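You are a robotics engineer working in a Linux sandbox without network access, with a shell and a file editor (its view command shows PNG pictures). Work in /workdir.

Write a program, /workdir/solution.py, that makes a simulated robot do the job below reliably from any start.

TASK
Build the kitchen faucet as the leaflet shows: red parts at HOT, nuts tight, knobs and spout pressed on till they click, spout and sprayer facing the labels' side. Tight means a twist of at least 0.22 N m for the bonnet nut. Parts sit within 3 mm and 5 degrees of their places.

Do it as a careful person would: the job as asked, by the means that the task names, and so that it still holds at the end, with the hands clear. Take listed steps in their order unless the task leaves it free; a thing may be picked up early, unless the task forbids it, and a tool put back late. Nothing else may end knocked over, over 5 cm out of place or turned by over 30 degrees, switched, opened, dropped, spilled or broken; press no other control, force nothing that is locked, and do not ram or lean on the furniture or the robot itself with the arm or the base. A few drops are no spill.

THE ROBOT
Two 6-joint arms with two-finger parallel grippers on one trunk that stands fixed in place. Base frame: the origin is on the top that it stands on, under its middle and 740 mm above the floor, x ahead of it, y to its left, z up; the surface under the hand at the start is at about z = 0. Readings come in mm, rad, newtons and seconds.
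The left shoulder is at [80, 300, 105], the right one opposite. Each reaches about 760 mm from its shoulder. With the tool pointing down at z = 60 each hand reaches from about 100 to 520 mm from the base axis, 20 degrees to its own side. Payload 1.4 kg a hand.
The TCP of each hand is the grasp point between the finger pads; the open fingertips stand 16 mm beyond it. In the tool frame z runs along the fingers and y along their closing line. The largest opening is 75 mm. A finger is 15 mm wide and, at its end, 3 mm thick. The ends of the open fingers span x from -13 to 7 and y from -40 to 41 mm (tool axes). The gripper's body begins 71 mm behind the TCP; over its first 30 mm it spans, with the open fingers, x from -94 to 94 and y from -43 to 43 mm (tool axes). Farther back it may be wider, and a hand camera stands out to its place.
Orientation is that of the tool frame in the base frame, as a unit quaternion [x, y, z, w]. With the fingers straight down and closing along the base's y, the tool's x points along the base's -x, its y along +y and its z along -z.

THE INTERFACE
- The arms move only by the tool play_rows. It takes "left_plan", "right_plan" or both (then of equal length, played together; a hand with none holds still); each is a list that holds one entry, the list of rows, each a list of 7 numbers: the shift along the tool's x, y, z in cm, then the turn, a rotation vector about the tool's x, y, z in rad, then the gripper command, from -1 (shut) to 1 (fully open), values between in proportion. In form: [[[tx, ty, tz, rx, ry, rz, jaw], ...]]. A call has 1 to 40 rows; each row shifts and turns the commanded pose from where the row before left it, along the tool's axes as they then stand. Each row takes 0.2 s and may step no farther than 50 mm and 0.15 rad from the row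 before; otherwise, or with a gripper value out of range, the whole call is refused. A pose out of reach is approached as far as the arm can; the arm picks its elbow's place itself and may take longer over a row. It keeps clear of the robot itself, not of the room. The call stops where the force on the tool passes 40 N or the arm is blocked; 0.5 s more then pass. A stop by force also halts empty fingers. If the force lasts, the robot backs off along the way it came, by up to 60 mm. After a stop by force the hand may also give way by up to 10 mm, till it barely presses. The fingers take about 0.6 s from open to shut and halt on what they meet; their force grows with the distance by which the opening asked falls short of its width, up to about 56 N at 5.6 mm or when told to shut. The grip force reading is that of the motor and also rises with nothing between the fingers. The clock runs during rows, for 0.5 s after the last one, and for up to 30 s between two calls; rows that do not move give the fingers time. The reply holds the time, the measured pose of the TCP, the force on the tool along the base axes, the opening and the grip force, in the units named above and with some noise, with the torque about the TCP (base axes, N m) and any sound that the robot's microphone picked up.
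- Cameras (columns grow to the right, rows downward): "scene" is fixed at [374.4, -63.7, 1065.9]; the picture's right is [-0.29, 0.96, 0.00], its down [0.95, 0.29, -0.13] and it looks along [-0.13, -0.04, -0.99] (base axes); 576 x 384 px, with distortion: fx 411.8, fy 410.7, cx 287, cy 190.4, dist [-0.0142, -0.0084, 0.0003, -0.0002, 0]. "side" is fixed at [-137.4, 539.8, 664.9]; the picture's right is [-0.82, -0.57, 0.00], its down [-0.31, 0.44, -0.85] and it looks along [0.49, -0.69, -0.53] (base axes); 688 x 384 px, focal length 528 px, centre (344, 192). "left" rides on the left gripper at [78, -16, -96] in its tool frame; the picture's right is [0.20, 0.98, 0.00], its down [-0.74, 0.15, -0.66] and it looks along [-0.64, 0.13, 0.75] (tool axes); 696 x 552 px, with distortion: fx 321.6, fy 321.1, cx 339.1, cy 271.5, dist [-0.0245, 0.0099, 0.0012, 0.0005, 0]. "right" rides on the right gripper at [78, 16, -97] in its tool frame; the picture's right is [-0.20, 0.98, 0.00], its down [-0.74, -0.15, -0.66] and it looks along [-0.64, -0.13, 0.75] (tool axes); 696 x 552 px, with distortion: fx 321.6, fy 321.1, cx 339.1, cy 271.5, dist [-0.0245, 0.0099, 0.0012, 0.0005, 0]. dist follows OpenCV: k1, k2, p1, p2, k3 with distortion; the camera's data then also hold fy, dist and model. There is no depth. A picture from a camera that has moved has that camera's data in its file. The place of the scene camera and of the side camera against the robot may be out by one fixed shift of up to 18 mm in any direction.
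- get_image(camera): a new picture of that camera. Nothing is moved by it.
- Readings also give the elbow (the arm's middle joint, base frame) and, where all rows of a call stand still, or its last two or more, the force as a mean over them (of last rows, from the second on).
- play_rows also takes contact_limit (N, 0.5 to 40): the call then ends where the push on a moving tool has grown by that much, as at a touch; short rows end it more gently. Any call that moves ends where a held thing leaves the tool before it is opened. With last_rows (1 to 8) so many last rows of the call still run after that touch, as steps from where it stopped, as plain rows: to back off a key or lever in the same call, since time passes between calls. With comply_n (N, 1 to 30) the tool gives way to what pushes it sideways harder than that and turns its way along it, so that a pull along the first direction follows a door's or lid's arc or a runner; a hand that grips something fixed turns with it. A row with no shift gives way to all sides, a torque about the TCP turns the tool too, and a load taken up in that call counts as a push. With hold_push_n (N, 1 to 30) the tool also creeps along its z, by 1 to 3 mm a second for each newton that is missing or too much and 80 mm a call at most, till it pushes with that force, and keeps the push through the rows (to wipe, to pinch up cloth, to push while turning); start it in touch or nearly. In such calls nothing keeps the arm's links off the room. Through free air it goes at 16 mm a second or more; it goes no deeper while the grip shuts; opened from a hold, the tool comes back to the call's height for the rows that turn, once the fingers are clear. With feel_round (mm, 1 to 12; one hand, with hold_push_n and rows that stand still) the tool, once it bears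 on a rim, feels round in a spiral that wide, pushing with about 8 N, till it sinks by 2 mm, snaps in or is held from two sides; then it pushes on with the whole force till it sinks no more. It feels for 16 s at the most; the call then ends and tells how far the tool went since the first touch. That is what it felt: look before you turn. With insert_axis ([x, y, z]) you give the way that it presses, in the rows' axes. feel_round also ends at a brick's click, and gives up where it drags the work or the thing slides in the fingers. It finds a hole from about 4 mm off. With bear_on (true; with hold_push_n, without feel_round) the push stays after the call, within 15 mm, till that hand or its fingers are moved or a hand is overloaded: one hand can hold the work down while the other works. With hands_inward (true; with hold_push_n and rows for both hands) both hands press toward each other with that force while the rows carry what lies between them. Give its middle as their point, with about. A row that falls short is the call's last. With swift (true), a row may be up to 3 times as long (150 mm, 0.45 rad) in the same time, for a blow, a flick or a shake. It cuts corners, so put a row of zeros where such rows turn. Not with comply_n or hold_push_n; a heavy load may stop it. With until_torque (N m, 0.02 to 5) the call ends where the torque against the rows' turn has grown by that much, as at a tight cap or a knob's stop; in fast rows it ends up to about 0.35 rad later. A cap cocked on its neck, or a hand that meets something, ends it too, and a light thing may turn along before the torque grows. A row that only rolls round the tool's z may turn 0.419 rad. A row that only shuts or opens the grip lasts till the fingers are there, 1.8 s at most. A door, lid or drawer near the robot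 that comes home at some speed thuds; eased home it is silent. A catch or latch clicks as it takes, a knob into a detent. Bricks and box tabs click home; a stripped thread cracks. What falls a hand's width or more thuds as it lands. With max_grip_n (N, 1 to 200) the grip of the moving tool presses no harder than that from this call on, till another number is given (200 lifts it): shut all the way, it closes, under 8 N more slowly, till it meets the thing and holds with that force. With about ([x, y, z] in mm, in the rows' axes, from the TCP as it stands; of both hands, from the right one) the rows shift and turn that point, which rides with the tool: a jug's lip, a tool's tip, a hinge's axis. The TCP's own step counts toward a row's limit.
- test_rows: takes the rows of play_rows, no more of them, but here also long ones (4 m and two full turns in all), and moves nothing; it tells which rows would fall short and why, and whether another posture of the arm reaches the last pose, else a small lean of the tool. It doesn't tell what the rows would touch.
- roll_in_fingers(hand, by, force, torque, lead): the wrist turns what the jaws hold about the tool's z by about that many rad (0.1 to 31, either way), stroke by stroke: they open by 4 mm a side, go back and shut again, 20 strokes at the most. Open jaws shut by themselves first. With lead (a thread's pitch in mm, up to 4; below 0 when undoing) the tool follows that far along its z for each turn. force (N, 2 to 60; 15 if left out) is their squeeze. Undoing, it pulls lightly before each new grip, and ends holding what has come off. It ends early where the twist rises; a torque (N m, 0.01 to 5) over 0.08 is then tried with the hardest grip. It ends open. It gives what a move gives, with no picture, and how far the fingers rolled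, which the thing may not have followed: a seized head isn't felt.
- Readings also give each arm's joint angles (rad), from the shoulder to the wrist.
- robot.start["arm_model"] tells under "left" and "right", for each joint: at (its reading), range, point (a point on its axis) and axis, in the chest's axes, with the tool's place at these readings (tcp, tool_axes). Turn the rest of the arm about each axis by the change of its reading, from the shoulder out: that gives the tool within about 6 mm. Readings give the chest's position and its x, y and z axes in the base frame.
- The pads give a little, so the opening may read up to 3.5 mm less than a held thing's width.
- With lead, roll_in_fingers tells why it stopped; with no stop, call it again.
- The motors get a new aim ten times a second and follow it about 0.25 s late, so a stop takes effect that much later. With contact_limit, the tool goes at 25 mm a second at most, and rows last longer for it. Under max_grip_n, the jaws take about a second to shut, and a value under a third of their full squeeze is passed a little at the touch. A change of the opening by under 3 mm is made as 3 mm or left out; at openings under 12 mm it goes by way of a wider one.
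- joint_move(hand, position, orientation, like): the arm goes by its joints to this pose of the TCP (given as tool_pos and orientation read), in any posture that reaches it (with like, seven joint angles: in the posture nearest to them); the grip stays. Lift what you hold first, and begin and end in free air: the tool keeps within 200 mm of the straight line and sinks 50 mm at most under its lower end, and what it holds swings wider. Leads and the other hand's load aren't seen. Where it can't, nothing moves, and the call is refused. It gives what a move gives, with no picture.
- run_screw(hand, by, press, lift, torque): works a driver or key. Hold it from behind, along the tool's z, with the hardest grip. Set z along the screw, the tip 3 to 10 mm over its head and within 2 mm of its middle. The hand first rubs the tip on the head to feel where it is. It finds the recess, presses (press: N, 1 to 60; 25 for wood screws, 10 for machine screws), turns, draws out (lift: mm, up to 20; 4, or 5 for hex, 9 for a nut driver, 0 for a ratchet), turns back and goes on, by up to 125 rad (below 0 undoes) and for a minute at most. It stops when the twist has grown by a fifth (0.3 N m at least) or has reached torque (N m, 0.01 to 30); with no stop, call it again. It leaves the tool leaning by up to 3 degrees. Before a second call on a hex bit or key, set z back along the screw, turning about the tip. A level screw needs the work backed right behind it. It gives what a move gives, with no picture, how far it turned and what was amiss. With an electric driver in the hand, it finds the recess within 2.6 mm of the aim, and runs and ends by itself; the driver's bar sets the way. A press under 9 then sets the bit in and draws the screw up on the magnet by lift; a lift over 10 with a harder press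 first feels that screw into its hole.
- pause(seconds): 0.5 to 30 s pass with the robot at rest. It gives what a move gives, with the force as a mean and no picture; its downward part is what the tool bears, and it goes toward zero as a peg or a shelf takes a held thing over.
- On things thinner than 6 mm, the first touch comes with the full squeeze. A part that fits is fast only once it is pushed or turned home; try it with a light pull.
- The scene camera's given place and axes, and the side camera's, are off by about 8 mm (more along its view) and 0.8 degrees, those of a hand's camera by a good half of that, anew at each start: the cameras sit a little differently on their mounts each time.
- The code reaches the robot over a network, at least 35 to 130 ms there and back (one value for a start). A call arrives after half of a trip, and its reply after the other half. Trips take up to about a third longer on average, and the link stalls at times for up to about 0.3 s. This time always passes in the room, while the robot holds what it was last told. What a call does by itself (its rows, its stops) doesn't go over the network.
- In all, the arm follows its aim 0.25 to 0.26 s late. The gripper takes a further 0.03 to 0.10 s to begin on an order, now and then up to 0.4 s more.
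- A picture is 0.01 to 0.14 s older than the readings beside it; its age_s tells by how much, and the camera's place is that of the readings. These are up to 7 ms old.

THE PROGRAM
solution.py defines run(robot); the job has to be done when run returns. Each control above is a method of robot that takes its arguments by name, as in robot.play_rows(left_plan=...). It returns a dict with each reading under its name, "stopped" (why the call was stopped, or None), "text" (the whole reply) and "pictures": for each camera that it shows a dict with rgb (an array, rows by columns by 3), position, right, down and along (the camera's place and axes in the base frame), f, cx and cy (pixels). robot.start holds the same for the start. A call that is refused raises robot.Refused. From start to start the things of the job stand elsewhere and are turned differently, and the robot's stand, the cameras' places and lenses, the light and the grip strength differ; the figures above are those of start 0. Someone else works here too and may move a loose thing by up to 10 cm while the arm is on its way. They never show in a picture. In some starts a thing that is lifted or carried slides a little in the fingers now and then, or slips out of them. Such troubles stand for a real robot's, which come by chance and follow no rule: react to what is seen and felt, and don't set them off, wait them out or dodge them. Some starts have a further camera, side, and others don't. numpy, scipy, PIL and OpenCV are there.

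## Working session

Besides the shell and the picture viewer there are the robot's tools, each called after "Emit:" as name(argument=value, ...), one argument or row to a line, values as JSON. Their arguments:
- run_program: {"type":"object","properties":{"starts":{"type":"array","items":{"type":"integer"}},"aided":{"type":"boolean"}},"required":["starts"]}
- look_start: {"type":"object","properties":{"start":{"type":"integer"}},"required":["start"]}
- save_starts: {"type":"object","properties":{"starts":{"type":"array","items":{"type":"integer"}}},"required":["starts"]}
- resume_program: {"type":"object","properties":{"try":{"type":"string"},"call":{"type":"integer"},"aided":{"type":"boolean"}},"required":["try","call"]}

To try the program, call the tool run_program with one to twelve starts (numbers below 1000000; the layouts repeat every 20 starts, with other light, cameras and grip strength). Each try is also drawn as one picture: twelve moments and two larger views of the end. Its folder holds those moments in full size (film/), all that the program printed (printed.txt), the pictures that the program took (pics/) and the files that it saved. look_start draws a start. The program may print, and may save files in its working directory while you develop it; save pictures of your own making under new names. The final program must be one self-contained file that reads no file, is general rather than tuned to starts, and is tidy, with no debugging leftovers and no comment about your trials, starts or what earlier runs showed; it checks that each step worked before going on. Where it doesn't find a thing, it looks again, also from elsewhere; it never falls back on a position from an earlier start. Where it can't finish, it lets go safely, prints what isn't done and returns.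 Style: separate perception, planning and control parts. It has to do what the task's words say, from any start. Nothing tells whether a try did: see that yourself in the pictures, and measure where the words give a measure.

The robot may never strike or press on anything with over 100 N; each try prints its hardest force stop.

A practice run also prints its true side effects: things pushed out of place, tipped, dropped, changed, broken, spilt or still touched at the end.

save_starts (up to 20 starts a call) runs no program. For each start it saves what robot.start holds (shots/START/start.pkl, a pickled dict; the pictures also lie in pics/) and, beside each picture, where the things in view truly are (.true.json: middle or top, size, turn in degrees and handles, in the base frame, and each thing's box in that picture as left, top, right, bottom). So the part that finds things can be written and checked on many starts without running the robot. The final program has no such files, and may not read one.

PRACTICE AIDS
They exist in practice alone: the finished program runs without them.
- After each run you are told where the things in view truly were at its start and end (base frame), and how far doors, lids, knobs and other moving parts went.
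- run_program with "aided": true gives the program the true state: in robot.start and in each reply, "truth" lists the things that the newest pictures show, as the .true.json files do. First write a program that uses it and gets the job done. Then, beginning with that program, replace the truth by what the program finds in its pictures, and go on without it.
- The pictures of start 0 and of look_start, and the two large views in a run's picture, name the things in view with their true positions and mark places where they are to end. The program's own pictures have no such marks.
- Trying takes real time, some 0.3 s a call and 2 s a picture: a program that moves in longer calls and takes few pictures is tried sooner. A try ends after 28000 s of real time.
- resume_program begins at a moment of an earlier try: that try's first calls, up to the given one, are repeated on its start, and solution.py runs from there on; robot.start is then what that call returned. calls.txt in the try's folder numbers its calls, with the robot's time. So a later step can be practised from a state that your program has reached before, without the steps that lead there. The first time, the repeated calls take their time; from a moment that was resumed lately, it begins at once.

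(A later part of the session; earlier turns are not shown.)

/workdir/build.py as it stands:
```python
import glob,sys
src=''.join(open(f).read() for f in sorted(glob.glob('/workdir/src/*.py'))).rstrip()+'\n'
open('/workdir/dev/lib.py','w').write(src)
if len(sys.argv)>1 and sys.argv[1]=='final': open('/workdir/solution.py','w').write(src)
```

```bash
cd /workdir && cat tmp/sb2[ab].txt | head -150; cat /tmp/bash_jobs.1000/c8d9576befd4/stderr | tail
```

```text
030_start1 35s holder 0.86/0.25 6mm -1d | spout 0.60/0.00 5mm -1d | sprayer 0.55/0.00 4mm -0d | spout ring 0.43/0.27 4mm 0d
033_start3 35s holder 0.78/0.36 1mm 0d | spout 0.76/0.00 1mm 0d | sprayer 0.67/0.32 1mm 0d
031_start10 36s holder 0.79/0.35 5mm -0d | spout 0.70/0.00 5mm -0d | sprayer 0.55/0.00 5mm 1d
031_start12 35s holder 0.77/0.22 1mm 0d | spout 0.65/0.00 1mm -0d | sprayer 0.67/0.00 1mm -0d
033_start6 32s holder 0.51/0.22 3mm -0d | spout 0.64/0.32 2mm -0d | sprayer 0.67/0.00 2mm -1d
033_start8 35s holder 0.89/0.29 3mm 0d | spout 0.83/0.00 3mm 1d | sprayer 0.70/0.00 4mm 1d
037_start316 35s holder 0.84/0.31 3mm -1d | spout 0.76/0.00 2mm -1d | sprayer 0.68/0.15 2mm -0d
037_start318 34s holder 0.74/0.34 1mm 0d | spout 0.72/0.00 1mm -0d | sprayer 0.71/0.00 1mm 0d
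038_start414 35s holder 0.79/0.31 3mm 0d | spout 0.72/0.00 2mm 0d | sprayer 0.71/0.00 3mm -0d
038_start416 34s holder 0.79/0.19 7mm 0d | spout 0.72/0.00 7mm 0d | sprayer 0.68/0.00 9mm 1d | spout ring 0.59/0.22 7mm 0d
038_start419 31s holder 0.49/0.34 3mm -0d | spout 0.57/0.00 4mm -0d | sprayer 0.62/0.00 2mm -0d
041_start521 34s holder 0.84/0.39 2mm -1d | spout 0.79/0.38 2mm -0d | sprayer 0.64/0.00 1mm -0d
041_start523 36s holder 0.72/0.32 4mm 0d | spout 0.56/0.00 4mm 0d | sprayer 0.55/0.17 4mm -2d
041_start525 34s holder 0.81/0.39 2mm -0d | spout 0.73/0.35 1mm -0d | sprayer 0.62/0.00 3mm -1d
044_start527 35s holder 0.72/0.28 1mm -0d | spout 0.65/0.30 2mm -0d | sprayer 0.65/0.00 2mm -2d
044_start529 36s holder 0.69/0.41 1mm 0d | spout 0.66/0.00 2mm -0d | sprayer 0.59/0.00 1mm -0d
044_start531 35s holder 0.80/0.27 3mm -0d | spout 0.74/0.00 3mm -0d | sprayer 0.73/0.00 4mm 0d
045_start603 38s holder 0.78/0.31 5mm 0d | spout 0.66/0.00 5mm 0d | sprayer 0.64/0.00 5mm 0d | deck plate 0.63/0.57 3mm 0d
045_start606 34s holder 0.61/0.32 2mm 0d | spout 0.78/0.36 1mm 0d | sprayer 0.68/0.00 1mm -1d
045_start619 34s holder 0.53/0.32 4mm -0d | spout 0.59/0.00 4mm -1d | sprayer 0.55/0.00 5mm -0d
046_start640 38s holder 0.74/0.30 3mm 0d | spout 0.71/0.00 3mm -0d | sprayer 0.73/0.00 3mm -0d
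046_start645 35s holder 0.80/0.28 5mm 0d | spout 0.61/0.00 4mm 0d | sprayer 0.61/0.00 6mm 0d
046_start649 36s holder 0.77/0.39 1mm 0d | spout 0.69/0.00 1mm 0d | sprayer 0.65/0.00 1mm -0d
047_start651 36s holder 0.76/0.26 2mm -0d | spout 0.73/0.00 2mm 0d | sprayer 0.70/0.00 2mm -0d
047_start653 38s holder 0.87/0.35 2mm -0d | spout 0.68/0.33 3mm -0d | sprayer 0.68/0.00 2mm -1d
047_start655 37s holder 0.79/0.31 3mm 0d | spout 0.67/0.37 3mm -0d | sprayer 0.69/0.00 3mm 1d
051_start806 35s holder 0.52/0.26 1mm -0d | spout 0.66/0.31 1mm -0d | sprayer 0.63/0.00 2mm -1d
051_start813 36s holder 0.87/0.36 4mm 0d | spout 0.71/0.36 4mm 0d | sprayer 0.71/0.00 4mm -1d
051_start819 33s holder 0.54/0.36 4mm 0d | spout 0.67/0.00 4mm -0d | sprayer 0.66/0.00 4mm 0d
030_start2 35s holder 0.78/0.31 1mm -0d | spout 0.68/0.33 0mm -0d | sprayer 0.69/0.00 2mm -1d
033_start4 34s holder 0.79/0.29 4mm -0d | spout 0.86/0.00 4mm -0d | sprayer 0.71/0.00 5mm 1d
031_start11 35s holder 0.79/0.40 1mm 0d | spout 0.72/0.00 1mm 0d | sprayer 0.70/0.00 2mm -0d
031_start5 34s holder 0.85/0.38 2mm -0d | spout 0.78/0.30 2mm -0d | sprayer 0.65/0.00 2mm -0d
033_start7 33s holder 0.80/0.35 2mm -0d | spout 0.72/0.00 3mm -0d | sprayer 0.66/0.00 4mm -2d
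033_start9 34s holder 0.75/0.27 1mm 0d | spout 0.69/0.00 1mm -0d | sprayer 0.65/0.30 1mm -1d
037_start317 34s holder 0.63/0.30 2mm 1d | spout 0.58/0.28 2mm 0d | sprayer 0.58/0.32 2mm 0d
038_start411 35s holder 0.72/0.27 1mm -0d | spout 0.71/0.32 1mm -0d | sprayer 0.69/0.00 2mm -1d
038_start415 36s holder 0.79/0.27 4mm -0d | spout 0.56/0.35 5mm 2d | sprayer 0.72/0.00 4mm 1d
038_start418 33s holder 0.72/0.32 0mm 0d | spout 0.82/0.00 1mm -0d | sprayer 0.74/0.00 1mm -0d
041_start520 34s holder 0.78/0.37 2mm -0d | spout 0.71/0.00 2mm -0d | sprayer 0.70/0.00 3mm -1d
041_start522 35s holder 0.73/0.14 1mm 0d | spout 0.58/0.30 2mm 0d | sprayer 0.65/0.00 2mm 0d | spout ring 0.45/0.25 2mm 0d
041_start524 36s holder 0.78/0.30 3mm -0d | spout 0.70/0.36 2mm -0d | sprayer 0.62/0.00 2mm -1d
044_start526 33s holder 0.57/0.29 1mm -0d | spout 0.69/0.00 1mm -0d | sprayer 0.66/0.00 1mm -1d
044_start528 36s holder 0.80/0.22 2mm 1d | spout 0.75/0.00 2mm 1d | sprayer 0.62/0.00 4mm 0d
044_start530 36s holder 0.72/0.38 3mm -1d | spout 0.63/0.30 3mm -1d | sprayer 0.51/0.29 4mm 0d
045_start601 36s holder 0.91/0.28 9mm -1d WRONG | spout 0.76/0.38 8mm -1d | sprayer 0.56/0.00 7mm -2d | spout ring 0.55/0.22 8mm 0d
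045_start604 38s holder 0.79/0.28 4mm 0d | spout 0.73/0.00 4mm 0d | sprayer 0.69/0.00 5mm 1d
045_start608 37s holder 0.90/0.24 4mm 1d | spout 0.78/0.00 4mm 1d | sprayer 0.73/0.00 5mm 1d
046_start639 34s holder 0.63/0.35 1mm 0d | spout 0.69/0.00 1mm 0d | sprayer 0.63/0.00 1mm 1d
046_start642 38s holder 0.81/0.19 2mm 0d | spout 0.74/0.39 1mm 0d | sprayer 0.68/0.00 2mm -0d
046_start647 35s holder 0.70/0.28 2mm -1d | spout 0.64/0.00 2mm -0d | sprayer 0.64/0.00 3mm -3d
047_start650 36s holder 0.81/0.34 2mm -1d | spout 0.74/0.00 1mm -1d | sprayer 0.60/0.31 2mm -0d
047_start652 37s holder 0.80/0.27 0mm 1d | spout 0.68/0.00 0mm 0d | sprayer 0.65/0.35 0mm 0d
047_start654 37s holder 0.72/0.30 2mm 0d | spout 0.65/0.00 2mm 0d | sprayer 0.73/0.00 3mm -0d
051_start801 38s holder 0.79/0.26 4mm -0d | spout 0.61/0.32 5mm -1d | sprayer 0.57/0.00 4mm 0d
051_start807 37s holder 0.76/0.31 1mm -1d | spout 0.74/0.00 0mm -1d | sprayer 0.66/0.00 1mm -2d
051_start815 37s holder 0.74/0.28 6mm -0d | spout 0.53/0.38 4mm 2d | sprayer 0.49/0.00 8mm 11d | blue cartridge 0.74/0.21 6mm 0d | bonnet nut 0.82/0.00 6mm 0d
```

```bash
cd /workdir && python3 build.py && cp tmp/devsol.py solution.py && cat solution.py && rm -rf tmp/src_ctx14a && cp -r src tmp/src_ctx14a && wc -l src/*.py && df -h /workdir | tail -1
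```

```text
import sys; sys.path.insert(0,'/workdir/dev')
from dbg import *
def run(robot):
    drive(robot)
    16 src/00_head.py
   118 src/10_geometry.py
   200 src/15_solids.py
    74 src/20_kit.py
   166 src/22_arm_model.py
   110 src/30_view.py
   146 src/32_belief.py
   297 src/34_world.py
   352 src/36_find.py
   196 src/45_parts.py
   272 src/50_plan.py
   182 src/60_arm.py
   567 src/70_job.py
  2696 total
/dev/vda        252G   34G   48G  42% /
```

Emit:
run_program(
  starts=[826,839,832,835,821,837],
)

```text
start 826: the program ran to its end; ended at 998 s after 544 calls; force stops 0; side effects: none; picture: runs/052_start826/film.png
truly, at the start (base frame, mm): deck plate middle [255.0, -90.0, 13.0], turned -91.0 degrees; red cartridge middle [136.0, -14.0, 27.0], turned 162.0 degrees; blue cartridge middle [312.0, -138.0, 27.0], turned 3.0 degrees; spout ring middle [156.0, -229.0, 8.0], turned 108.0 degrees; side sprayer middle [271.0, -384.0, 66.0], turned -12.0 degrees; bonnet nut middle [277.0, 113.0, 6.0], turned 63.0 degrees; red knob middle [350.0, 92.0, 19.0], turned -63.0 degrees; bonnet nut middle [359.0, 214.0, 6.0], turned 15.0 degrees; blue knob middle [438.0, 207.0, 19.0], turned -39.0 degrees; spout middle [359.0, -287.0, 101.0], turned -162.0 degrees; panel cover middle [345.0, 345.0, 30.0], turned -180.0 degrees; cover rest middle [345.0, 345.0, 9.0], turned -90.0 degrees; faucet leaflet middle [569.0, -179.0, 133.0], turned -96.0 degrees; parts holder middle [325.0, -362.0, 15.0], turned -72.0 degrees; panel leaflet middle [614.0, 620.0, 133.0], turned -90.0 degrees
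truly, at the end (base frame, mm): deck plate middle [375.0, -94.0, 58.0], turned -90.0 degrees; red cartridge middle [375.0, 6.0, 80.0], turned -92.0 degrees; blue cartridge middle [375.0, -197.0, 80.0], turned -93.0 degrees; spout ring middle [375.0, -95.0, 78.0], turned -147.0 degrees; side sprayer middle [370.0, -267.0, 89.0], turned -90.0 degrees; bonnet nut middle [375.0, -197.0, 77.0], turned 106.0 degrees; red knob middle [375.0, 6.0, 107.0], turned -37.0 degrees; bonnet nut middle [375.0, 7.0, 77.0], turned -124.0 degrees; blue knob middle [375.0, -197.0, 107.0], turned -172.0 degrees; spout middle [316.0, -95.0, 149.0], turned -90.0 degrees; parts holder middle [325.0, -361.0, 15.0], turned -71.0 degrees; panel cover middle [345.0, 345.0, 30.0], turned -180.0 degrees
DONE surveys 1 |

start 839: the program ran to its end; ended at 1048 s after 559 calls; force stops 0; side effects: none; picture: runs/052_start839/film.png
truly, at the start (base frame, mm): deck plate middle [271.0, -187.0, 13.0], turned -96.0 degrees; red cartridge middle [156.0, -175.0, 27.0], turned -41.0 degrees; blue cartridge middle [175.0, -54.0, 27.0], turned 123.0 degrees; spout ring middle [151.0, -301.0, 8.0], turned 90.0 degrees; side sprayer middle [178.0, -443.0, 66.0], turned -55.0 degrees; bonnet nut middle [171.0, 19.0, 6.0], turned -28.0 degrees; red knob middle [423.0, -21.0, 19.0], turned -102.0 degrees; bonnet nut middle [165.0, 99.0, 6.0], turned 177.0 degrees; blue knob middle [538.0, 32.0, 19.0], turned 58.0 degrees; spout middle [308.0, -431.0, 101.0], turned 155.0 degrees; panel cover middle [345.0, 245.0, 30.0], turned -180.0 degrees; cover rest middle [345.0, 245.0, 9.0], turned -90.0 degrees; faucet leaflet middle [571.0, -295.0, 133.0], turned -93.0 degrees;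 parts holder middle [232.0, -463.0, 15.0], turned -115.0 degrees; panel leaflet middle [614.0, 520.0, 133.0], turned -90.0 degrees
truly, at the end (base frame, mm): deck plate middle [374.0, -195.0, 58.0], turned -90.0 degrees; blue cartridge middle [375.0, -297.0, 80.0], turned 88.0 degrees; spout ring middle [375.0, -196.0, 78.0], turned -84.0 degrees; side sprayer middle [370.0, -367.0, 89.0], turned -90.0 degrees; bonnet nut middle [375.0, -297.0, 77.0], turned 149.0 degrees; red knob middle [375.0, -93.0, 107.0], turned -102.0 degrees; bonnet nut middle [375.0, -93.0, 77.0], turned -129.0 degrees; blue knob middle [375.0, -297.0, 107.0], turned -2.0 degrees; spout middle [316.0, -195.0, 149.0], turned -90.0 degrees; parts holder middle [232.0, -463.0, 15.0], turned -115.0 degrees
DONE surveys 2 |

start 832: the program ran to its end; ended at 1147 s after 645 calls; force stops 0; side effects: none; picture: runs/052_start832/film.png
truly, at the start (base frame, mm): deck plate middle [225.0, 60.0, 13.0], turned -68.0 degrees; red cartridge middle [438.0, 45.0, 27.0], turned -55.0 degrees; blue cartridge middle [357.0, 172.0, 27.0], turned 166.0 degrees; spout ring middle [105.0, -26.0, 8.0], turned 146.0 degrees; side sprayer middle [302.0, -337.0, 60.0], turned 54.0 degrees; bonnet nut middle [148.0, 251.0, 6.0], turned 32.0 degrees; red knob middle [410.0, 239.0, 19.0], turned -100.0 degrees; bonnet nut middle [176.0, 323.0, 6.0], turned 3.0 degrees; blue knob middle [343.0, 287.0, 19.0], turned 0.0 degrees; spout middle [363.0, -193.0, 101.0], turned 161.0 degrees; parts holder middle [291.0, -233.0, 15.0], turned -109.0 degrees; panel cover middle [345.0, 445.0, 30.0], turned -180.0 degrees; cover rest middle [345.0, 445.0, 9.0], turned -90.0 degrees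; faucet leaflet middle [611.0, -16.0, 133.0], turned -89.0 degrees
truly, at the end (base frame, mm): deck plate middle [375.0, 4.0, 58.0], turned -90.0 degrees; red cartridge middle [375.0, 106.0, 80.0], turned -93.0 degrees; blue cartridge middle [375.0, -97.0, 80.0], turned -93.0 degrees; spout ring middle [375.0, 5.0, 78.0], turned -19.0 degrees; side sprayer middle [370.0, -167.0, 89.0], turned -90.0 degrees; bonnet nut middle [375.0, -97.0, 77.0], turned -158.0 degrees; red knob middle [375.0, 106.0, 107.0], turned -115.0 degrees; bonnet nut middle [375.0, 107.0, 77.0], turned -121.0 degrees; blue knob middle [375.0, -97.0, 107.0], turned -44.0 degrees; spout middle [316.0, 6.0, 149.0], turned -91.0 degrees; panel cover middle [345.0, 445.0, 30.0], turned -180.0 degrees; cover rest middle [345.0, 445.0, 9.0], turned -90.0 degrees
DONE surveys 2 |

start 835: the program ran to its end; ended at 953 s after 510 calls; force stops 0; side effects: none; picture: runs/052_start835/film.png
truly, at the start (base frame, mm): deck plate middle [428.0, -89.0, 13.0], turned -90.0 degrees; red cartridge middle [170.0, -229.0, 27.0], turned -54.0 degrees; blue cartridge middle [139.0, -62.0, 27.0], turned -158.0 degrees; spout ring middle [207.0, -331.0, 8.0], turned -70.0 degrees; side sprayer middle [344.0, -447.0, 60.0], turned 136.0 degrees; bonnet nut middle [214.0, -45.0, 6.0], turned -2.0 degrees; red knob middle [394.0, 107.0, 19.0], turned 172.0 degrees; bonnet nut middle [119.0, 109.0, 6.0], turned -130.0 degrees; blue knob middle [502.0, 206.0, 19.0], turned -161.0 degrees; spout middle [390.0, -329.0, 101.0], turned -180.0 degrees; panel cover middle [295.0, 345.0, 30.0], turned -180.0 degrees; cover rest middle [295.0, 345.0, 9.0], turned -90.0 degrees; parts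 holder middle [335.0, -390.0, 15.0], turned -90.0 degrees; panel leaflet middle [564.0, 620.0, 133.0], turned -90.0 degrees; faucet leaflet middle [564.0, -125.0, 133.0], turned -90.0 degrees
truly, at the end (base frame, mm): deck plate middle [326.0, -94.0, 58.0], turned -90.0 degrees; red cartridge middle [325.0, 7.0, 80.0], turned 88.0 degrees; blue cartridge middle [325.0, -197.0, 80.0], turned 88.0 degrees; spout ring middle [325.0, -95.0, 78.0], turned 65.0 degrees; side sprayer middle [320.0, -268.0, 89.0], turned -90.0 degrees; bonnet nut middle [325.0, -197.0, 77.0], turned 52.0 degrees; red knob middle [325.0, 7.0, 107.0], turned 52.0 degrees; bonnet nut middle [325.0, 7.0, 77.0], turned -178.0 degrees; blue knob middle [325.0, -197.0, 107.0], turned 154.0 degrees; spout middle [266.0, -95.0, 149.0], turned -90.0 degrees; panel cover middle [295.0, 345.0, 30.0], turned -180.0 degrees; cover rest middle [295.0, 345.0, 9.0], turned -90.0 degrees; parts holder middle [336.0, -388.0, 15.0], turned -92.0 degrees
DONE surveys 1 |

start 821: the program ran to its end; ended at 963 s after 547 calls; force stops 0; side effects: none; picture: runs/052_start821/film.png
truly, at the start (base frame, mm): deck plate middle [294.0, -220.0, 13.0], turned -97.0 degrees; red cartridge middle [228.0, -32.0, 27.0], turned -85.0 degrees; blue cartridge middle [173.0, 104.0, 27.0], turned -179.0 degrees; spout ring middle [247.0, -477.0, 8.0], turned 165.0 degrees; side sprayer middle [167.0, -465.0, 60.0], turned 69.0 degrees; bonnet nut middle [192.0, -113.0, 6.0], turned 23.0 degrees; red knob middle [450.0, -18.0, 19.0], turned 15.0 degrees; bonnet nut middle [169.0, -44.0, 6.0], turned 59.0 degrees; blue knob middle [529.0, 84.0, 19.0], turned -4.0 degrees; spout middle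 [422.0, -382.0, 101.0], turned -161.0 degrees; panel cover middle [345.0, 245.0, 30.0], turned -180.0 degrees; cover rest middle [345.0, 245.0, 9.0], turned -90.0 degrees; faucet leaflet middle [606.0, -306.0, 133.0], turned -90.0 degrees; parts holder middle [390.0, -458.0, 15.0], turned -71.0 degrees; panel leaflet middle [614.0, 520.0, 133.0], turned -90.0 degrees
truly, at the end (base frame, mm): deck plate middle [375.0, -195.0, 58.0], turned -90.0 degrees; red cartridge middle [375.0, -93.0, 80.0], turned -93.0 degrees; blue cartridge middle [375.0, -297.0, 80.0], turned 87.0 degrees; spout ring middle [375.0, -195.0, 78.0], turned -75.0 degrees; side sprayer middle [370.0, -367.0, 89.0], turned -91.0 degrees; bonnet nut middle [375.0, -297.0, 77.0], turned -167.0 degrees; red knob middle [375.0, -93.0, 107.0], turned 29.0 degrees; bonnet nut middle [375.0, -93.0, 77.0], turned 56.0 degrees; blue knob middle [375.0, -297.0, 107.0], turned -95.0 degrees; spout middle [316.0, -196.0, 149.0], turned -89.0 degrees; parts holder middle [389.0, -457.0, 15.0], turned -71.0 degrees
DONE surveys 1 |

start 837: the program ran to its end; ended at 1034 s after 589 calls; force stops 0; side effects: none; picture: runs/052_start837/film.png
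truly, at the start (base frame, mm): deck plate middle [239.0, -55.0, 13.0], turned -83.0 degrees; red cartridge middle [436.0, -156.0, 27.0], turned 39.0 degrees; blue cartridge middle [289.0, 164.0, 27.0], turned -165.0 degrees; spout ring middle [106.0, -60.0, 8.0], turned -143.0 degrees; side sprayer middle [245.0, -402.0, 60.0], turned 75.0 degrees; bonnet nut middle [142.0, 80.0, 6.0], turned -174.0 degrees; red knob middle [424.0, 111.0, 19.0], turned 96.0 degrees; bonnet nut middle [273.0, 220.0, 6.0], turned -133.0 degrees; blue knob middle [465.0, 206.0, 19.0], turned 87.0 degrees; spout middle [365.0, -303.0, 100.0], turned -158.0 degrees; panel cover middle [345.0, 345.0, 30.0], turned -180.0 degrees; cover rest middle [345.0, 345.0, 9.0], turned -90.0 degrees; parts holder middle [337.0, -380.0, 15.0], turned -68.0 degrees; faucet leaflet middle [593.0, -51.0, 133.0], turned -88.0 degrees; panel leaflet middle [614.0, 620.0, 133.0], turned -90.0 degrees
truly, at the end (base frame, mm): deck plate middle [375.0, -96.0, 58.0], turned -90.0 degrees; red cartridge middle [375.0, 7.0, 80.0], turned 87.0 degrees; blue cartridge middle [375.0, -196.0, 80.0], turned 87.0 degrees; spout ring middle [375.0, -95.0, 78.0], turned 172.0 degrees; side sprayer middle [370.0, -267.0, 89.0], turned -91.0 degrees; bonnet nut middle [375.0, -197.0, 77.0], turned -121.0 degrees; red knob middle [375.0, 6.0, 107.0], turned 63.0 degrees; bonnet nut middle [375.0, 7.0, 77.0], turned -124.0 degrees; blue knob middle [375.0, -196.0, 107.0], turned 10.0 degrees; spout middle [316.0, -96.0, 149.0], turned -89.0 degrees; panel cover middle [345.0, 345.0, 30.0], turned -180.0 degrees; cover rest middle [345.0, 345.0, 9.0], turned -90.0 degrees
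DONE surveys 1 |
```

```bash
cd /workdir && python3 build.py final && cp solution.py tmp/final_052.py && cat src/70_job.py | head -300
```

```text
# ======================================================================================
# Control: looking, taking and setting down
# ======================================================================================

class Placing:
    """A held part and the pose on a parent that it is to reach."""

    def __init__(self, world, part, parent, goal):
        self.world, self.part, self.parent, self.goal = world, part, parent, goal

    def offset(self, unknowns=None):
        """Where the part is, seen from its goal."""
        return (inverse(self.world.frame(self.parent, unknowns) @ self.goal) @ self.world.frame(self.part, unknowns))[:3, 3]

    def tool(self, height, aside=np.zeros(3), turned=np.eye(4)):
        """The tool's pose that has the part so high over its goal."""
        return pose(aside + height * UP) @ self.world.frame(self.parent) @ self.goal @ turned @ inverse(self.world.seat(self.part))

    def search(self):
        """Places to try, beside the goal: a camera is least sure along its line of sight."""
        ahead = unit((self.world.frame(self.part) - self.world.camera(self.world.postures[self.part.parent]))[:3, 3] * [1, 1, 0])
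        pattern = np.array([(0, 0), (0, 0), (1, 0), (-1, 0), (0, 1), (0, -1), (2, 0), (-2, 0)])
        return 1.8 * pattern @ [ahead, np.cross(UP, ahead)]

    def entered(self):
        """Whether the part has come to rest in its seat. That, or a rest on the rim, says more about where it is."""
        offset, entry = self.offset(), self.part.entry
        if np.linalg.norm(offset[:2]) > 8:
            return False
        inside = offset[2] < max(entry - 6, entry / 2)
        if inside:
            self.world.belief.learn(lambda x: self.offset(x)[:2], np.zeros(2), 0.5)
        elif offset[2] < entry + 6:
            self.world.belief.learn(lambda x: self.offset(x)[2:], np.array([entry]), 0.5)
        return inside

    def rocking(self, size, rise=0.0):
        """Poses of the tool that rock the part about its axis and a little across it, rising by so much."""
        angles, reach = np.linspace(0, 2 * np.pi, 10 + 8 * size), np.linalg.norm(self.part.points[:, :2], axis=1).max()
        turns = size * np.c_[0.01 * np.sin(2 * angles), 0.01 * np.sin(3 * angles), 1.5 / reach * np.sin(angles)]
        heights = self.offset()[2] + np.linspace(0, rise, len(turns))
        return [self.tool(height, turned=spin(*vector)) for height, vector in zip(heights, turns)]


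class Handler:
    """Moves parts with whichever arm suits, one arm at a time."""
    HOLD_DOUBT = np.array([1.2, 0.5, 1.2, 1.2 * DEG, 2 * DEG, 1.5 * DEG])
    ON_SEAT = doubt(0.3, 0.5, 0.3, 2), doubt(2, 4, 2, 10)
    ON_TABLE = doubt(2, 0, 0, 2), doubt(12, 0.5, 0.5, 15)

    def __init__(self, robot, kit):
        self.world, self.kit = World(robot.start), kit
        self.arms = {hand: Arm(robot, self.world, hand) for hand in HANDS}
        self.finder, self.planner = Finder(self.world, kit), Planner(self.world)
        self.surveys, self.stale, self.seated, self.origins, self.holder_failed = 0, True, set(), {}, False

    def travel(self, arm, goal, opening=None):
        opening = arm.opening if opening is None else opening
        postures, rooms = zip(*Space(self.world, arm.hand).route(goal, max(arm.gap(), opening)))
        if min(rooms) < -6:
            raise Mishap("there is no free way")
        arm.opening = opening
        arm.follow(postures, [np.clip(15 + room, 15, 45) for room in rooms])

    def park(self, hand):
        if np.abs(self.world.joints(hand) - parked(hand)).max() > 0.1:
            self.travel(self.arms[hand], parked(hand), None if self.world.held_by(hand) else FULL_GAP)

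    def use(self, hand):
        self.park(OTHER[hand])
        return self.arms[hand]

    def look_round(self):
        """Views of the whole table from both hands' cameras."""
        views, first = [], self.surveys == 0
        for hand in sorted(HANDS, key=lambda hand: np.abs(self.world.joints(hand) - parked(hand)).max() < 0.1):
            arm, postures, pictures = self.arms[hand], survey_postures(hand, self.surveys), []
            if first:
                arm.follow(raised(hand, self.world.joints(hand), (80, 160, 230)))
            else:
                self.travel(arm, postures[0], FULL_GAP)
            for posture in postures:
                arm.follow([posture])
                pictures.append(arm.picture())
            if first:
                self.world.measure_mount(hand, pictures)
            views += [self.world.view(hand, picture) for picture in pictures]
        self.surveys += 1
        return views

    def survey(self, part):
        """Looks over the table, a second time if a thing has gone missing, and closely at a part if that is in doubt."""
        views = self.look_round()
        if not self.finder.take_stock(views):
            views += self.look_round()
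            self.finder.take_stock(views)
        self.stale = False
        if part in self.finder.doubted:
            self.inspect(part, views)

    def go_to_see(self, part, frame, eyes):
        """Brings a hand's camera near a part's pose, elsewhere than the eyes before; adds its place to them."""
        choice = self.planner.viewing(carry(frame, part.shape.middle), 70 + part.shape.radius, eyes)
        if not np.isfinite(choice.cost):
            raise Mishap(f"no camera gets near the {part.name}")
        arm = self.use(choice.hand)
        self.travel(arm, arm.readings_for(choice.goal), FULL_GAP)
        eyes.append(self.world.camera(self.world.postures[arm.hand])[:3, 3])
        return arm

    def inspect(self, part, views):
        """Looks at a part that may have fallen from one side after another, until two searches agree."""
        world, finder, eyes = self.world, self.finder, []
        for _ in range(5):
            frame = world.frame(part) if part in world.things else pose(finder.last[part][:3, 3] * [1, 1, 0])
            arm = self.go_to_see(part, frame, eyes)
            finder.lose(part)
            views.append(self.watch(arm))
            found = finder.find(part, views)
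            finder.map_clutter(views)
            if found and len(eyes) > 1 and part.lies_alike(frame, world.frame(part)):
                finder.doubted.remove(part)
                return
        raise Mishap(f"how the {part.name} lies is not clear")

    def watch(self, arm, focus=None, strict=True):
        """Takes a picture and measures what is held, what is near the hand, and the thing of interest, which must show."""
        world, view, held = self.world, arm.look(), self.world.held_by(arm.hand)
        if held:
            self.check_hold(arm, view, held)
        for thing in sorted(world.things, key=lambda thing: (thing is not self.kit.body, thing.parent is None)):
            near = thing.shape.distance(carry(inverse(world.frame(thing)), arm.pose()[None, :3, 3]), 200)[0] < 170
            if near and thing not in (held, focus) and world.sight(view, thing) > 0.2:
                loose = thing.parent is None and thing is not self.kit.body
                if loose:
                    world.belief.loosen(thing, doubt(1, 0, 0, 1))
                fit = world.measure(view, thing)
                self.stale |= loose and fit.share > 0.6 and fit.support < 0.35
        if focus and not self.refit(view, focus, self.ON_SEAT if focus.parent else self.ON_TABLE):
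            if strict and world.sight(view, focus) > 0.15:
                self.finder.doubted.add(focus)
                raise Mishap(f"the {focus.name} is not where it was")
        return view

    def refit(self, view, thing, spreads):
        """Measures a thing that may have moved; tells whether it was found."""
        found = self.world.follow(view, thing, spreads)
        keyed = thing in self.kit.keyed and (thing.parent in HANDS or thing.parent is None and upright(self.world.frame(thing)))
        if found and keyed and self.world.better_yaw(view, thing):
            self.world.follow(view, thing, [spreads[0] + doubt(0, 0, 0, 3)])
        return found

    def check_hold(self, arm, view, part):
        """Measures how a part sits in the fingers: it may have slid, or swung about their closing line."""
        if not arm.holds(part):
            raise Mishap(f"the {part.name} has left the fingers")
        wide = self.HOLD_DOUBT * [4, 1, 4, 1, 3, 2]
        if not self.refit(view, part, (self.HOLD_DOUBT / 2, wide, wide * [2, 1, 2, 2, 1.5, 1.5])):
            hold = self.world.seat(part)
            frames = [spin(y=angle) @ hold for angle in np.arange(-48, 49, 12) * DEG]
            if not locate(self.world, part, [Guesses(frames, wide)], [view], Finder.LEAST, arm.hand):
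                self.world.put(part, hold, self.HOLD_DOUBT, arm.hand)

    def over(self, arm, part, tool):
        """Postures that lead straight up from a pose of the tool until the fingers are clear of a part."""
        top = carry(self.world.frame(part), part.points)[:, 2].max()
        height = max(top + 18 - carry(tool, FINGER_TIP)[2], 30)
        return raised(arm.hand, arm.readings_for(tool), np.linspace(0, height, int(height / 30) + 2)[1:])

    def reach(self, part, plan, place=None):
        """Brings the open jaws round a part as a plan chooses; the plan is made anew after each look from above."""
        def target():
            return (place() if place else self.world.frame(part)) @ choice.grip.tool @ shift(y=choice.grip.aside)

        def turn_from(tool):
            return np.linalg.norm(difference(target(), tool)[3:])

        choice = plan()
        for number in range(4):
            if not np.isfinite(choice.cost):
                break
            arm, self.planner.tried = self.use(choice.hand), (choice.hand, part, target())
            self.travel(arm, self.over(arm, part, target())[-1], part.opening)
            self.watch(arm, part, part not in self.seated)
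            before, choice = target(), plan()
            if not np.isfinite(choice.cost) or choice.hand != arm.hand or (number < 2 and turn_from(before) > 35 * DEG):
                continue
            way, self.planner.tried = self.over(arm, part, target()), (choice.hand, part, target())
            self.travel(arm, way[-1])
            for joints in way[-2::-1]:
                arm.line(self.world.tool(Posture(arm.hand, joints)))
            hover, before = self.world.tool(Posture(arm.hand, way[0])) @ inverse(target()), target()
            arm.settle(hover @ target(), 1.5)
            self.watch(arm, part, part not in self.seated)
            if turn_from(before) > 15 * DEG:
                choice = plan()
                continue
            arm.settle(hover @ target(), 1.2)
            if arm.feel_to(target()) > 5:
                raise Mishap(f"the fingers met something at the {part.name}")
            return arm, choice
        raise Mishap(f"no hand gets at the {part.name}")

    def close_on(self, arm, part, grip, force=200.0):
        arm.snapped = False
        arm.set_opening(0, force)
        if abs(arm.gap() - part.width - grip.wider) > 4:
            self.finder.doubted.add(part)
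            raise Mishap(f"the jaws missed the {part.name}")

    def take(self, part, plan):
        """Grips a part; from then on it rides with the hand."""
        arm, choice = self.reach(part, plan)
        self.close_on(arm, part, choice.grip)
        hold = inverse(arm.pose()) @ self.world.frame(part)
        self.world.put(part, shift(y=-(hold @ choice.grip.tool)[1, 3]) @ hold, self.HOLD_DOUBT, arm.hand)
        return arm, choice

    def lift(self, arm, part, parent):
        """Lifts a part that stood on a parent; from under an edge it is first drawn out. Tells whether it came."""
        way, hold = np.zeros(3) if parent else Space(self.world, arm.hand).way_out(part), self.world.seat(part)
        stood = pose(way) @ self.world.frame(part)
        height = part.rise if upright(stood) and stood[2, 3] < 5 else max(part.rise, part.clear)
        if way.any() and not arm.drag(way):
            return False
        arm.borne = part.weight
        arm.line(shift(z=height) @ stood @ inverse(hold), 6.0)
        self.watch(arm)
        moved, tip = inverse(hold) @ self.world.seat(part), carry(inverse(hold), FINGER_TIP)
        slid = np.linalg.norm(carry(moved @ spin(z=-heading(moved)), tip) - tip) > 6
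        if slid:
            arm.feel_to(stood @ inverse(hold))
        return not slid

    def draw_out(self, arm, part):
        """Rocks a part up out of its hole; the light holder comes along while it cants. Tells whether it came alone."""
        world, holder = self.world, self.kit.holder
        placing = Placing(world, part, None, pose(world.frame(part)[:3, 3]) @ spin(z=heading(world.frame(part))))
        stood, arm.borne = holder in world.things and world.frame(holder), part.weight
        if stood is not False:
            self.origins[part] = inverse(stood) @ placing.goal
        for size in (2, 3, 4):
            for rise in (8, 14):
                arm.trace(placing.rocking(size, rise))
            arm.line(placing.tool(part.clear + 4), 6.0)
            view = self.watch(arm)
            if stood is False or not self.refit(view, holder, (doubt(3, 0.3, 0.3, 3), doubt(6, 18, 3, 6))):
                return True
            risen = carry(world.frame(holder), holder.points)[:, 2].min() > 6 or tilt(world.frame(holder)) > 6 * DEG
            if not risen:
                return True
            arm.feel_to(placing.tool(0))
            world.put(holder, stood, doubt(4, 0.1, 0.1, 4))
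        return False

    def pick_up(self, part, goals):
        """Takes a part in a grip that suits some goals, and lifts it clear of where it stood."""
        parent = part.parent
        arm, _ = self.take(part, lambda: self.planner.carrying(part, goals))
        in_hole = not part.stands and tilt(self.world.frame(part)) < 40 * DEG
        if not (self.draw_out(arm, part) if in_hole else self.lift(arm, part, parent)):
            self.let_go(arm, part, self.world.frame(part))
            raise Mishap(f"the {part.name} is stuck, or slid in the fingers")
        return arm

    def carry_over(self, arm, part, goals):
        """Brings the held part over the handiest of some goals, choosing anew if it has turned in the fingers."""
        for _ in range(3):
            hold = self.world.seat(part)
            costs = self.planner.placing_costs(arm.hand, part, inverse(hold)[None], goals)[0]
            if not np.isfinite(costs).any():
                break
            goal, lean = np.unravel_index(costs.argmin(), costs.shape)
            placing = Placing(self.world, part, goals.parent, goals.frames[goal] @ inverse(hold) @ LEANS[lean] @ hold)
            self.travel(arm, raised(arm.hand, arm.readings_for(placing.tool(part.clear)), (0, 16))[-1])
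            self.watch(arm)
            if np.linalg.norm(difference(self.world.seat(part), hold)[3:]) < 15 * DEG:
                return placing, goals.frames[goal]
        raise Mishap(f"the {part.name} can't be set down as it is held")

    def set_down(self, arm, part, goals):
        """Lowers the held part into the handiest of some goals; gives its pose there."""
        placing, goal = self.carry_over(arm, part, goals)
        arm.line(placing.tool(part.clear if goals.parent else 10))
        if not (self.insert(arm, placing) if goals.parent else arm.feel_to(placing.tool(-2), 3.5) < 15):
            arm.line(placing.tool(part.clear))
            raise Mishap(f"the {part.name} does not go into its place")
        return self.world.frame(goals.parent) @ goal

    def insert(self, arm, placing):
        """Lines a part up by sight and lowers it; where it lands on the rim it is lifted and tried again nearby."""
        hover = placing.part.entry + 6
        for number, aside in enumerate(placing.search()):
            arm.line(placing.tool(hover, aside))
            for tolerance in (0.7,) if number else (1.5, 0.7):
                arm.settle(placing.tool(hover, aside), tolerance)
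                self.watch(arm)
            arm.settle(placing.tool(hover, aside), 0.7)
```

```bash
cd /workdir && sed -n 301,600p src/70_job.py
```

```text
            if np.linalg.norm(difference(arm.pose(), placing.tool(hover, aside)) * [1, 1, 0.3, 100, 100, 100]) > 8:
                self.stale = True
                break
            for size in range(4):
                if size:
                    arm.trace(placing.rocking(size), -5 * UP, until_torque=0.25)
                arm.feel_to(placing.tool(-2, aside * (size == 0)), 3.5)
                self.watch(arm)
                if not placing.entered():
                    break
                if placing.offset()[2] < 2.4:
                    return True
        return False

    def let_go(self, arm, part, frame, parent=None):
        """Leaves the held part where it should now be on a parent, and looks at it as the fingers draw clear."""
        arm.borne = 0.0
        arm.bear_down(0.0)
        self.world.put(part, frame, doubt(1, 1.5, 1, 3) if parent else doubt(2, 0.3, 0.3, 3), parent)
        arm.set_opening(max(part.parting, arm.gap() + 8))
        centres, radii = gripper_balls(arm.hand, round(arm.opening))
        rising = inverse(self.world.frame(part)) @ np.array([shift(z=height) for height in range(10, 90, 8)]) @ arm.pose()
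        if not part.stands and (part.shape.distance(carry(rising, centres), 40) - radii).min() < 0:
            arm.line(arm.pose() @ shift(z=-35), 10.0)
        way = self.over(arm, part, arm.pose())
        for number, joints in enumerate(way):
            arm.line(self.world.tool(Posture(arm.hand, joints)), 10.0)
            if number == 0:
                self.watch(arm, part)

    def put_away(self, arm, part):
        """Gives the held part a safe place: a free hole of the holder if it needs one, or a free spot of the table."""
        holes, self.holder_failed = [] if part.stands or self.holder_failed else self.finder.holes(), True
        goals = (self.planner.holder_places(part, self.kit.holder, holes, self.origins) if holes
                 else self.planner.resting_places(part))
        frame = self.set_down(arm, part, goals)
        self.holder_failed = False
        if not upright(frame):
            self.finder.doubted.add(part)
        self.let_go(arm, part, frame)

    def back_off(self, arm):
        """After a mishap: opens an empty hand a little, and lifts it straight out of wherever it is."""
        arm.borne = 0.0
        arm.bear_down(0.0)
        if arm.opening == 0:
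            arm.set_opening(min(arm.gap() + 12, FULL_GAP))
        for joints in raised(arm.hand, self.world.joints(arm.hand), (20, 45)) if arm.pose()[2, 3] < 280 else ():
            arm.line(self.world.tool(Posture(arm.hand, joints)), 10.0)


def swung(axis, tool, angle, pace):
    """Poses that turn a tool about the z of a frame, by at most pace rad each."""
    angles = np.linspace(0, angle, int(np.ceil(abs(angle) / pace)) + 1)[1:]
    return [axis @ spin(z=yaw) @ inverse(axis) @ tool for yaw in angles]


# ======================================================================================
# The job
# ======================================================================================

class Builder(Handler):
    """Goes through the leaflet's steps, checking each, and trying it again where it failed."""
    SNUG, TIGHT, TRIES = 0.15, 0.45, 10

    def __init__(self, robot):
        super().__init__(robot, Kit())
        self.depths, self.faced = {}, set()

    def offset(self, part):
        """How far a part is off its seat: across and up in mm, leaning and turned in rad."""
        error = inverse(self.world.frame(self.kit.body) @ part.seat) @ self.world.frame(part)
        yaw = wrap(heading(error), part.symmetry) if part.symmetry else 0.0
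        return np.linalg.norm(error[:2, 3]), error[2, 3] + self.depths.get(part, 0.0), tilt(error), yaw

    def home(self, part):
        """The pose on the body that a part has if it sits right, turned as it is now."""
        yaw = heading(inverse(self.world.frame(self.kit.body)) @ self.world.frame(part))
        return part.seat @ shift(z=-self.depths.get(part, 0.0)) @ spin(z=yaw)

    def accept(self, part):
        """Tells whether a part sits right; if so, it serves as a landmark from then on."""
        across, up, lean, _ = self.offset(part)
        right = across < 3 and abs(up) < 3.5 and lean < 5 * DEG
        if right:
            self.world.put(part, self.home(part), doubt(0.4, 1, 0.5, 1.5), self.kit.body)
            self.finder.doubted.discard(part)
        return right

    def leave(self, arm, part):
        """Lets go of a part on its seat and checks that it sits right."""
        self.seated.add(part)
        if arm.snapped:
            self.depths[part] = self.kit.SNAP_TRAVEL
        self.let_go(arm, part, self.home(part), self.kit.body)
        if not self.accept(part):
            raise Mishap(f"the {part.name} does not sit right")

    def confirm(self, part):
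        """Looks at a seated part from one side after another until it shows sitting right; else it is in doubt."""
        eyes = []
        for _ in range(3):
            view = self.watch(self.go_to_see(part, self.world.frame(part), eyes))
            if self.refit(view, part, self.ON_SEAT) and self.accept(part):
                return
        self.finder.doubted.add(part)

    def seat(self, part):
        """Brings a part onto its seat, unless it is there; by way of the table if no hand can do that at once."""
        if part in self.seated and self.accept(part):
            return
        self.seated.discard(part)
        self.faced.discard(part)
        self.depths.pop(part, None)
        goals = Goals(self.kit.body, part.seat @ part.turns)
        if not part.stands:
            goals = Goals(self.kit.body, part.seat @ ALL_TURNS, (YAWS > 0) + 0.3 * np.abs(wrap(YAWS)))
        self.relay(part, goals)
        arm = self.pick_up(part, goals)
        self.set_down(arm, part, goals)
        self.leave(arm, part)

    def relay(self, part, goals):
        """Moves a part, or turns it over, on the table where that eases its way to the goals."""
        for _ in range(3):
            direct, fallen = self.planner.carrying(part, goals).cost, not upright(self.world.frame(part))
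            if direct < 5:
                return
            stopovers = self.planner.stopovers(part, goals)
            if not len(stopovers.frames) or self.planner.carrying(part, stopovers).cost + 1 >= direct:
                return
            arm = self.pick_up(part, stopovers)
            self.let_go(arm, part, self.set_down(arm, part, stopovers))
            if not fallen:
                return
            self.finder.doubted.add(part)
            self.survey(part)

    def face(self, part):
        """Swivels a seated part until it faces the labels' side: closely at first, as the spout is stiff once pressed on."""
        for limit in np.linspace(3.5 if part in self.faced else 1, 4, 9) * DEG:
            if abs(self.offset(part)[3]) < limit:
                self.faced.add(part)
                return
            arm, choice = self.take(part, lambda: self.planner.turning(part, self.world.frame(part), -self.offset(part)[3]))
            arm.trace(swung(self.world.frame(part), arm.pose(), choice.goal, 0.08))
            self.leave(arm, part)
        raise Mishap(f"the {part.name} does not face the labels' side")

    def tighten(self, nut):
        """Screws a nut down, stroke by stroke: quickly in a light grip until it is snug, then slowly in a hard one."""
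        def axis():
            return self.world.frame(self.kit.body) @ nut.seat @ shift(z=1.5 - self.kit.NUT_TRAVEL)

        def go_back():
            arm.bear_down(0.0)
            arm.set_opening(nut.opening)
            middle = choice.goal / 2
            turned = wrap(heading(inverse(axis()) @ arm.pose() @ inverse(start) @ axis()) - middle) + middle
            self.depths[nut] = min(self.depths.get(nut, 0.0) + abs(turned) * self.kit.NUT_LEAD, self.kit.NUT_TRAVEL)
            arm.trace(swung(axis(), start, turned, 0.13)[-2::-1] + [start])
            return abs(turned)

        self.world.belief.loosen(nut, doubt(0, 2, 0, 0))
        arm, choice = self.reach(nut, lambda: self.planner.turning(nut, axis(), -210 * DEG), axis)
        start, total, tight = axis() @ choice.grip.tool, 0.0, False
        while total < 12 * np.pi and not tight:
            self.close_on(arm, nut, choice.grip, 25.0)
            snug = not arm.trace(swung(axis(), start, choice.goal, 0.11), -1.5 * UP, until_torque=self.SNUG)
            total += max(go_back(), 0.5)
            if snug:
                self.close_on(arm, nut, choice.grip)
                tight = not arm.trace(swung(axis(), start, max(choice.goal, -0.9), 0.025), -1.5 * UP, until_torque=self.TIGHT)
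                total += go_back()
        self.depths[nut] = self.kit.NUT_TRAVEL
        self.leave(arm, nut)
        if not tight:
            raise Mishap("a bonnet nut does not get tight")

    def press(self, part):
        """Presses a seated part down, harder and harder, until it clicks."""
        if part in self.depths:
            return
        arm, _ = self.take(part, lambda: self.planner.pressing(part))
        start = arm.pose()
        for lift in (0, 6):
            if lift and not arm.snapped:
                arm.line(shift(z=lift) @ start, 3.0, 8 * UP)
                arm.line(start, 3.0)
            for push in np.linspace(0, PRESS, 6)[1:]:
                if not arm.snapped:
                    arm.bear_down(push)
            arm.bear_down(0.0)
        self.leave(arm, part)
        if part not in self.depths:
            raise Mishap(f"the {part.name} does not click")

    def fit(self, part):
        """Does what is left to do of all that the leaflet asks for a part."""
        kit = self.kit
        for step, parts in ((self.seat, kit.parts), (self.tighten, kit.nuts), (self.face, kit.swivelling),
                            (self.press, (*kit.knobs, kit.spout)), (self.face, kit.swivelling)):
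            if part in parts:
                step(part)

    def recover(self):
        """Frees the hands after a mishap, without dropping what they hold."""
        for arm in self.arms.values():
            part = self.world.held_by(arm.hand)
            if part and part in self.seated:
                self.leave(arm, part)
            elif part and arm.holds(part):
                self.put_away(arm, part)
            else:
                if part:
                    self.finder.lose(part)
                    self.finder.doubted.add(part)
                self.stale |= arm.pose()[2, 3] < 280
                self.back_off(arm)

    def attempt(self, part):
        """Fits one part; after a mishap it frees the hands, looks round anew if need be, and tries again."""
        for number in range(self.TRIES):
            try:
                if number:
                    self.recover()
                if part in self.seated and part in self.world.things:
                    self.confirm(part)
                if self.stale or part not in self.world.things or part in self.finder.doubted:
                    self.survey(part)
                if self.kit.body not in self.world.things:
                    self.stale = True
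                    raise Mishap("the body is not to be seen")
                if part not in self.world.things:
                    self.finder.doubted.add(part)
                    raise Mishap(f"the {part.name} is not to be seen")
                self.fit(part)
                self.planner.shunned, self.planner.tried = [], None
                return True
            except TROUBLES as trouble:
                print(f"{part.name}: {trouble}")
                self.planner.shun()
        return False

    def clear_away(self):
        """Frees the hands and parks them."""
        for _ in range(self.TRIES):
            try:
                if any(self.world.held_by(hand) for hand in HANDS):
                    self.recover()
                for hand in HANDS:
                    self.park(hand)
                return
            except TROUBLES as trouble:
                print(f"parking: {trouble}")

    def build(self):
        """Fits the parts in the leaflet's order, and then looks over those that a knock could still have moved."""
        parts = self.kit.parts + self.kit.swivelling
        while parts and self.attempt(parts[0]):
            parts.pop(0)
        self.clear_away()
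        print("Not done: " + ", ".join(part.name for part in dict.fromkeys(parts)) if parts else "The faucet is built.")


def run(robot):
    Builder(robot).build()
```

```bash
cd /workdir && for r in runs/052_*; do echo $r; grep "!!" $r/log.txt | head; done
```

```text
runs/052_start821
runs/052_start826
runs/052_start832
runs/052_start835
runs/052_start837
runs/052_start839
[420 731s] !! spout: the spout is not where it was
```

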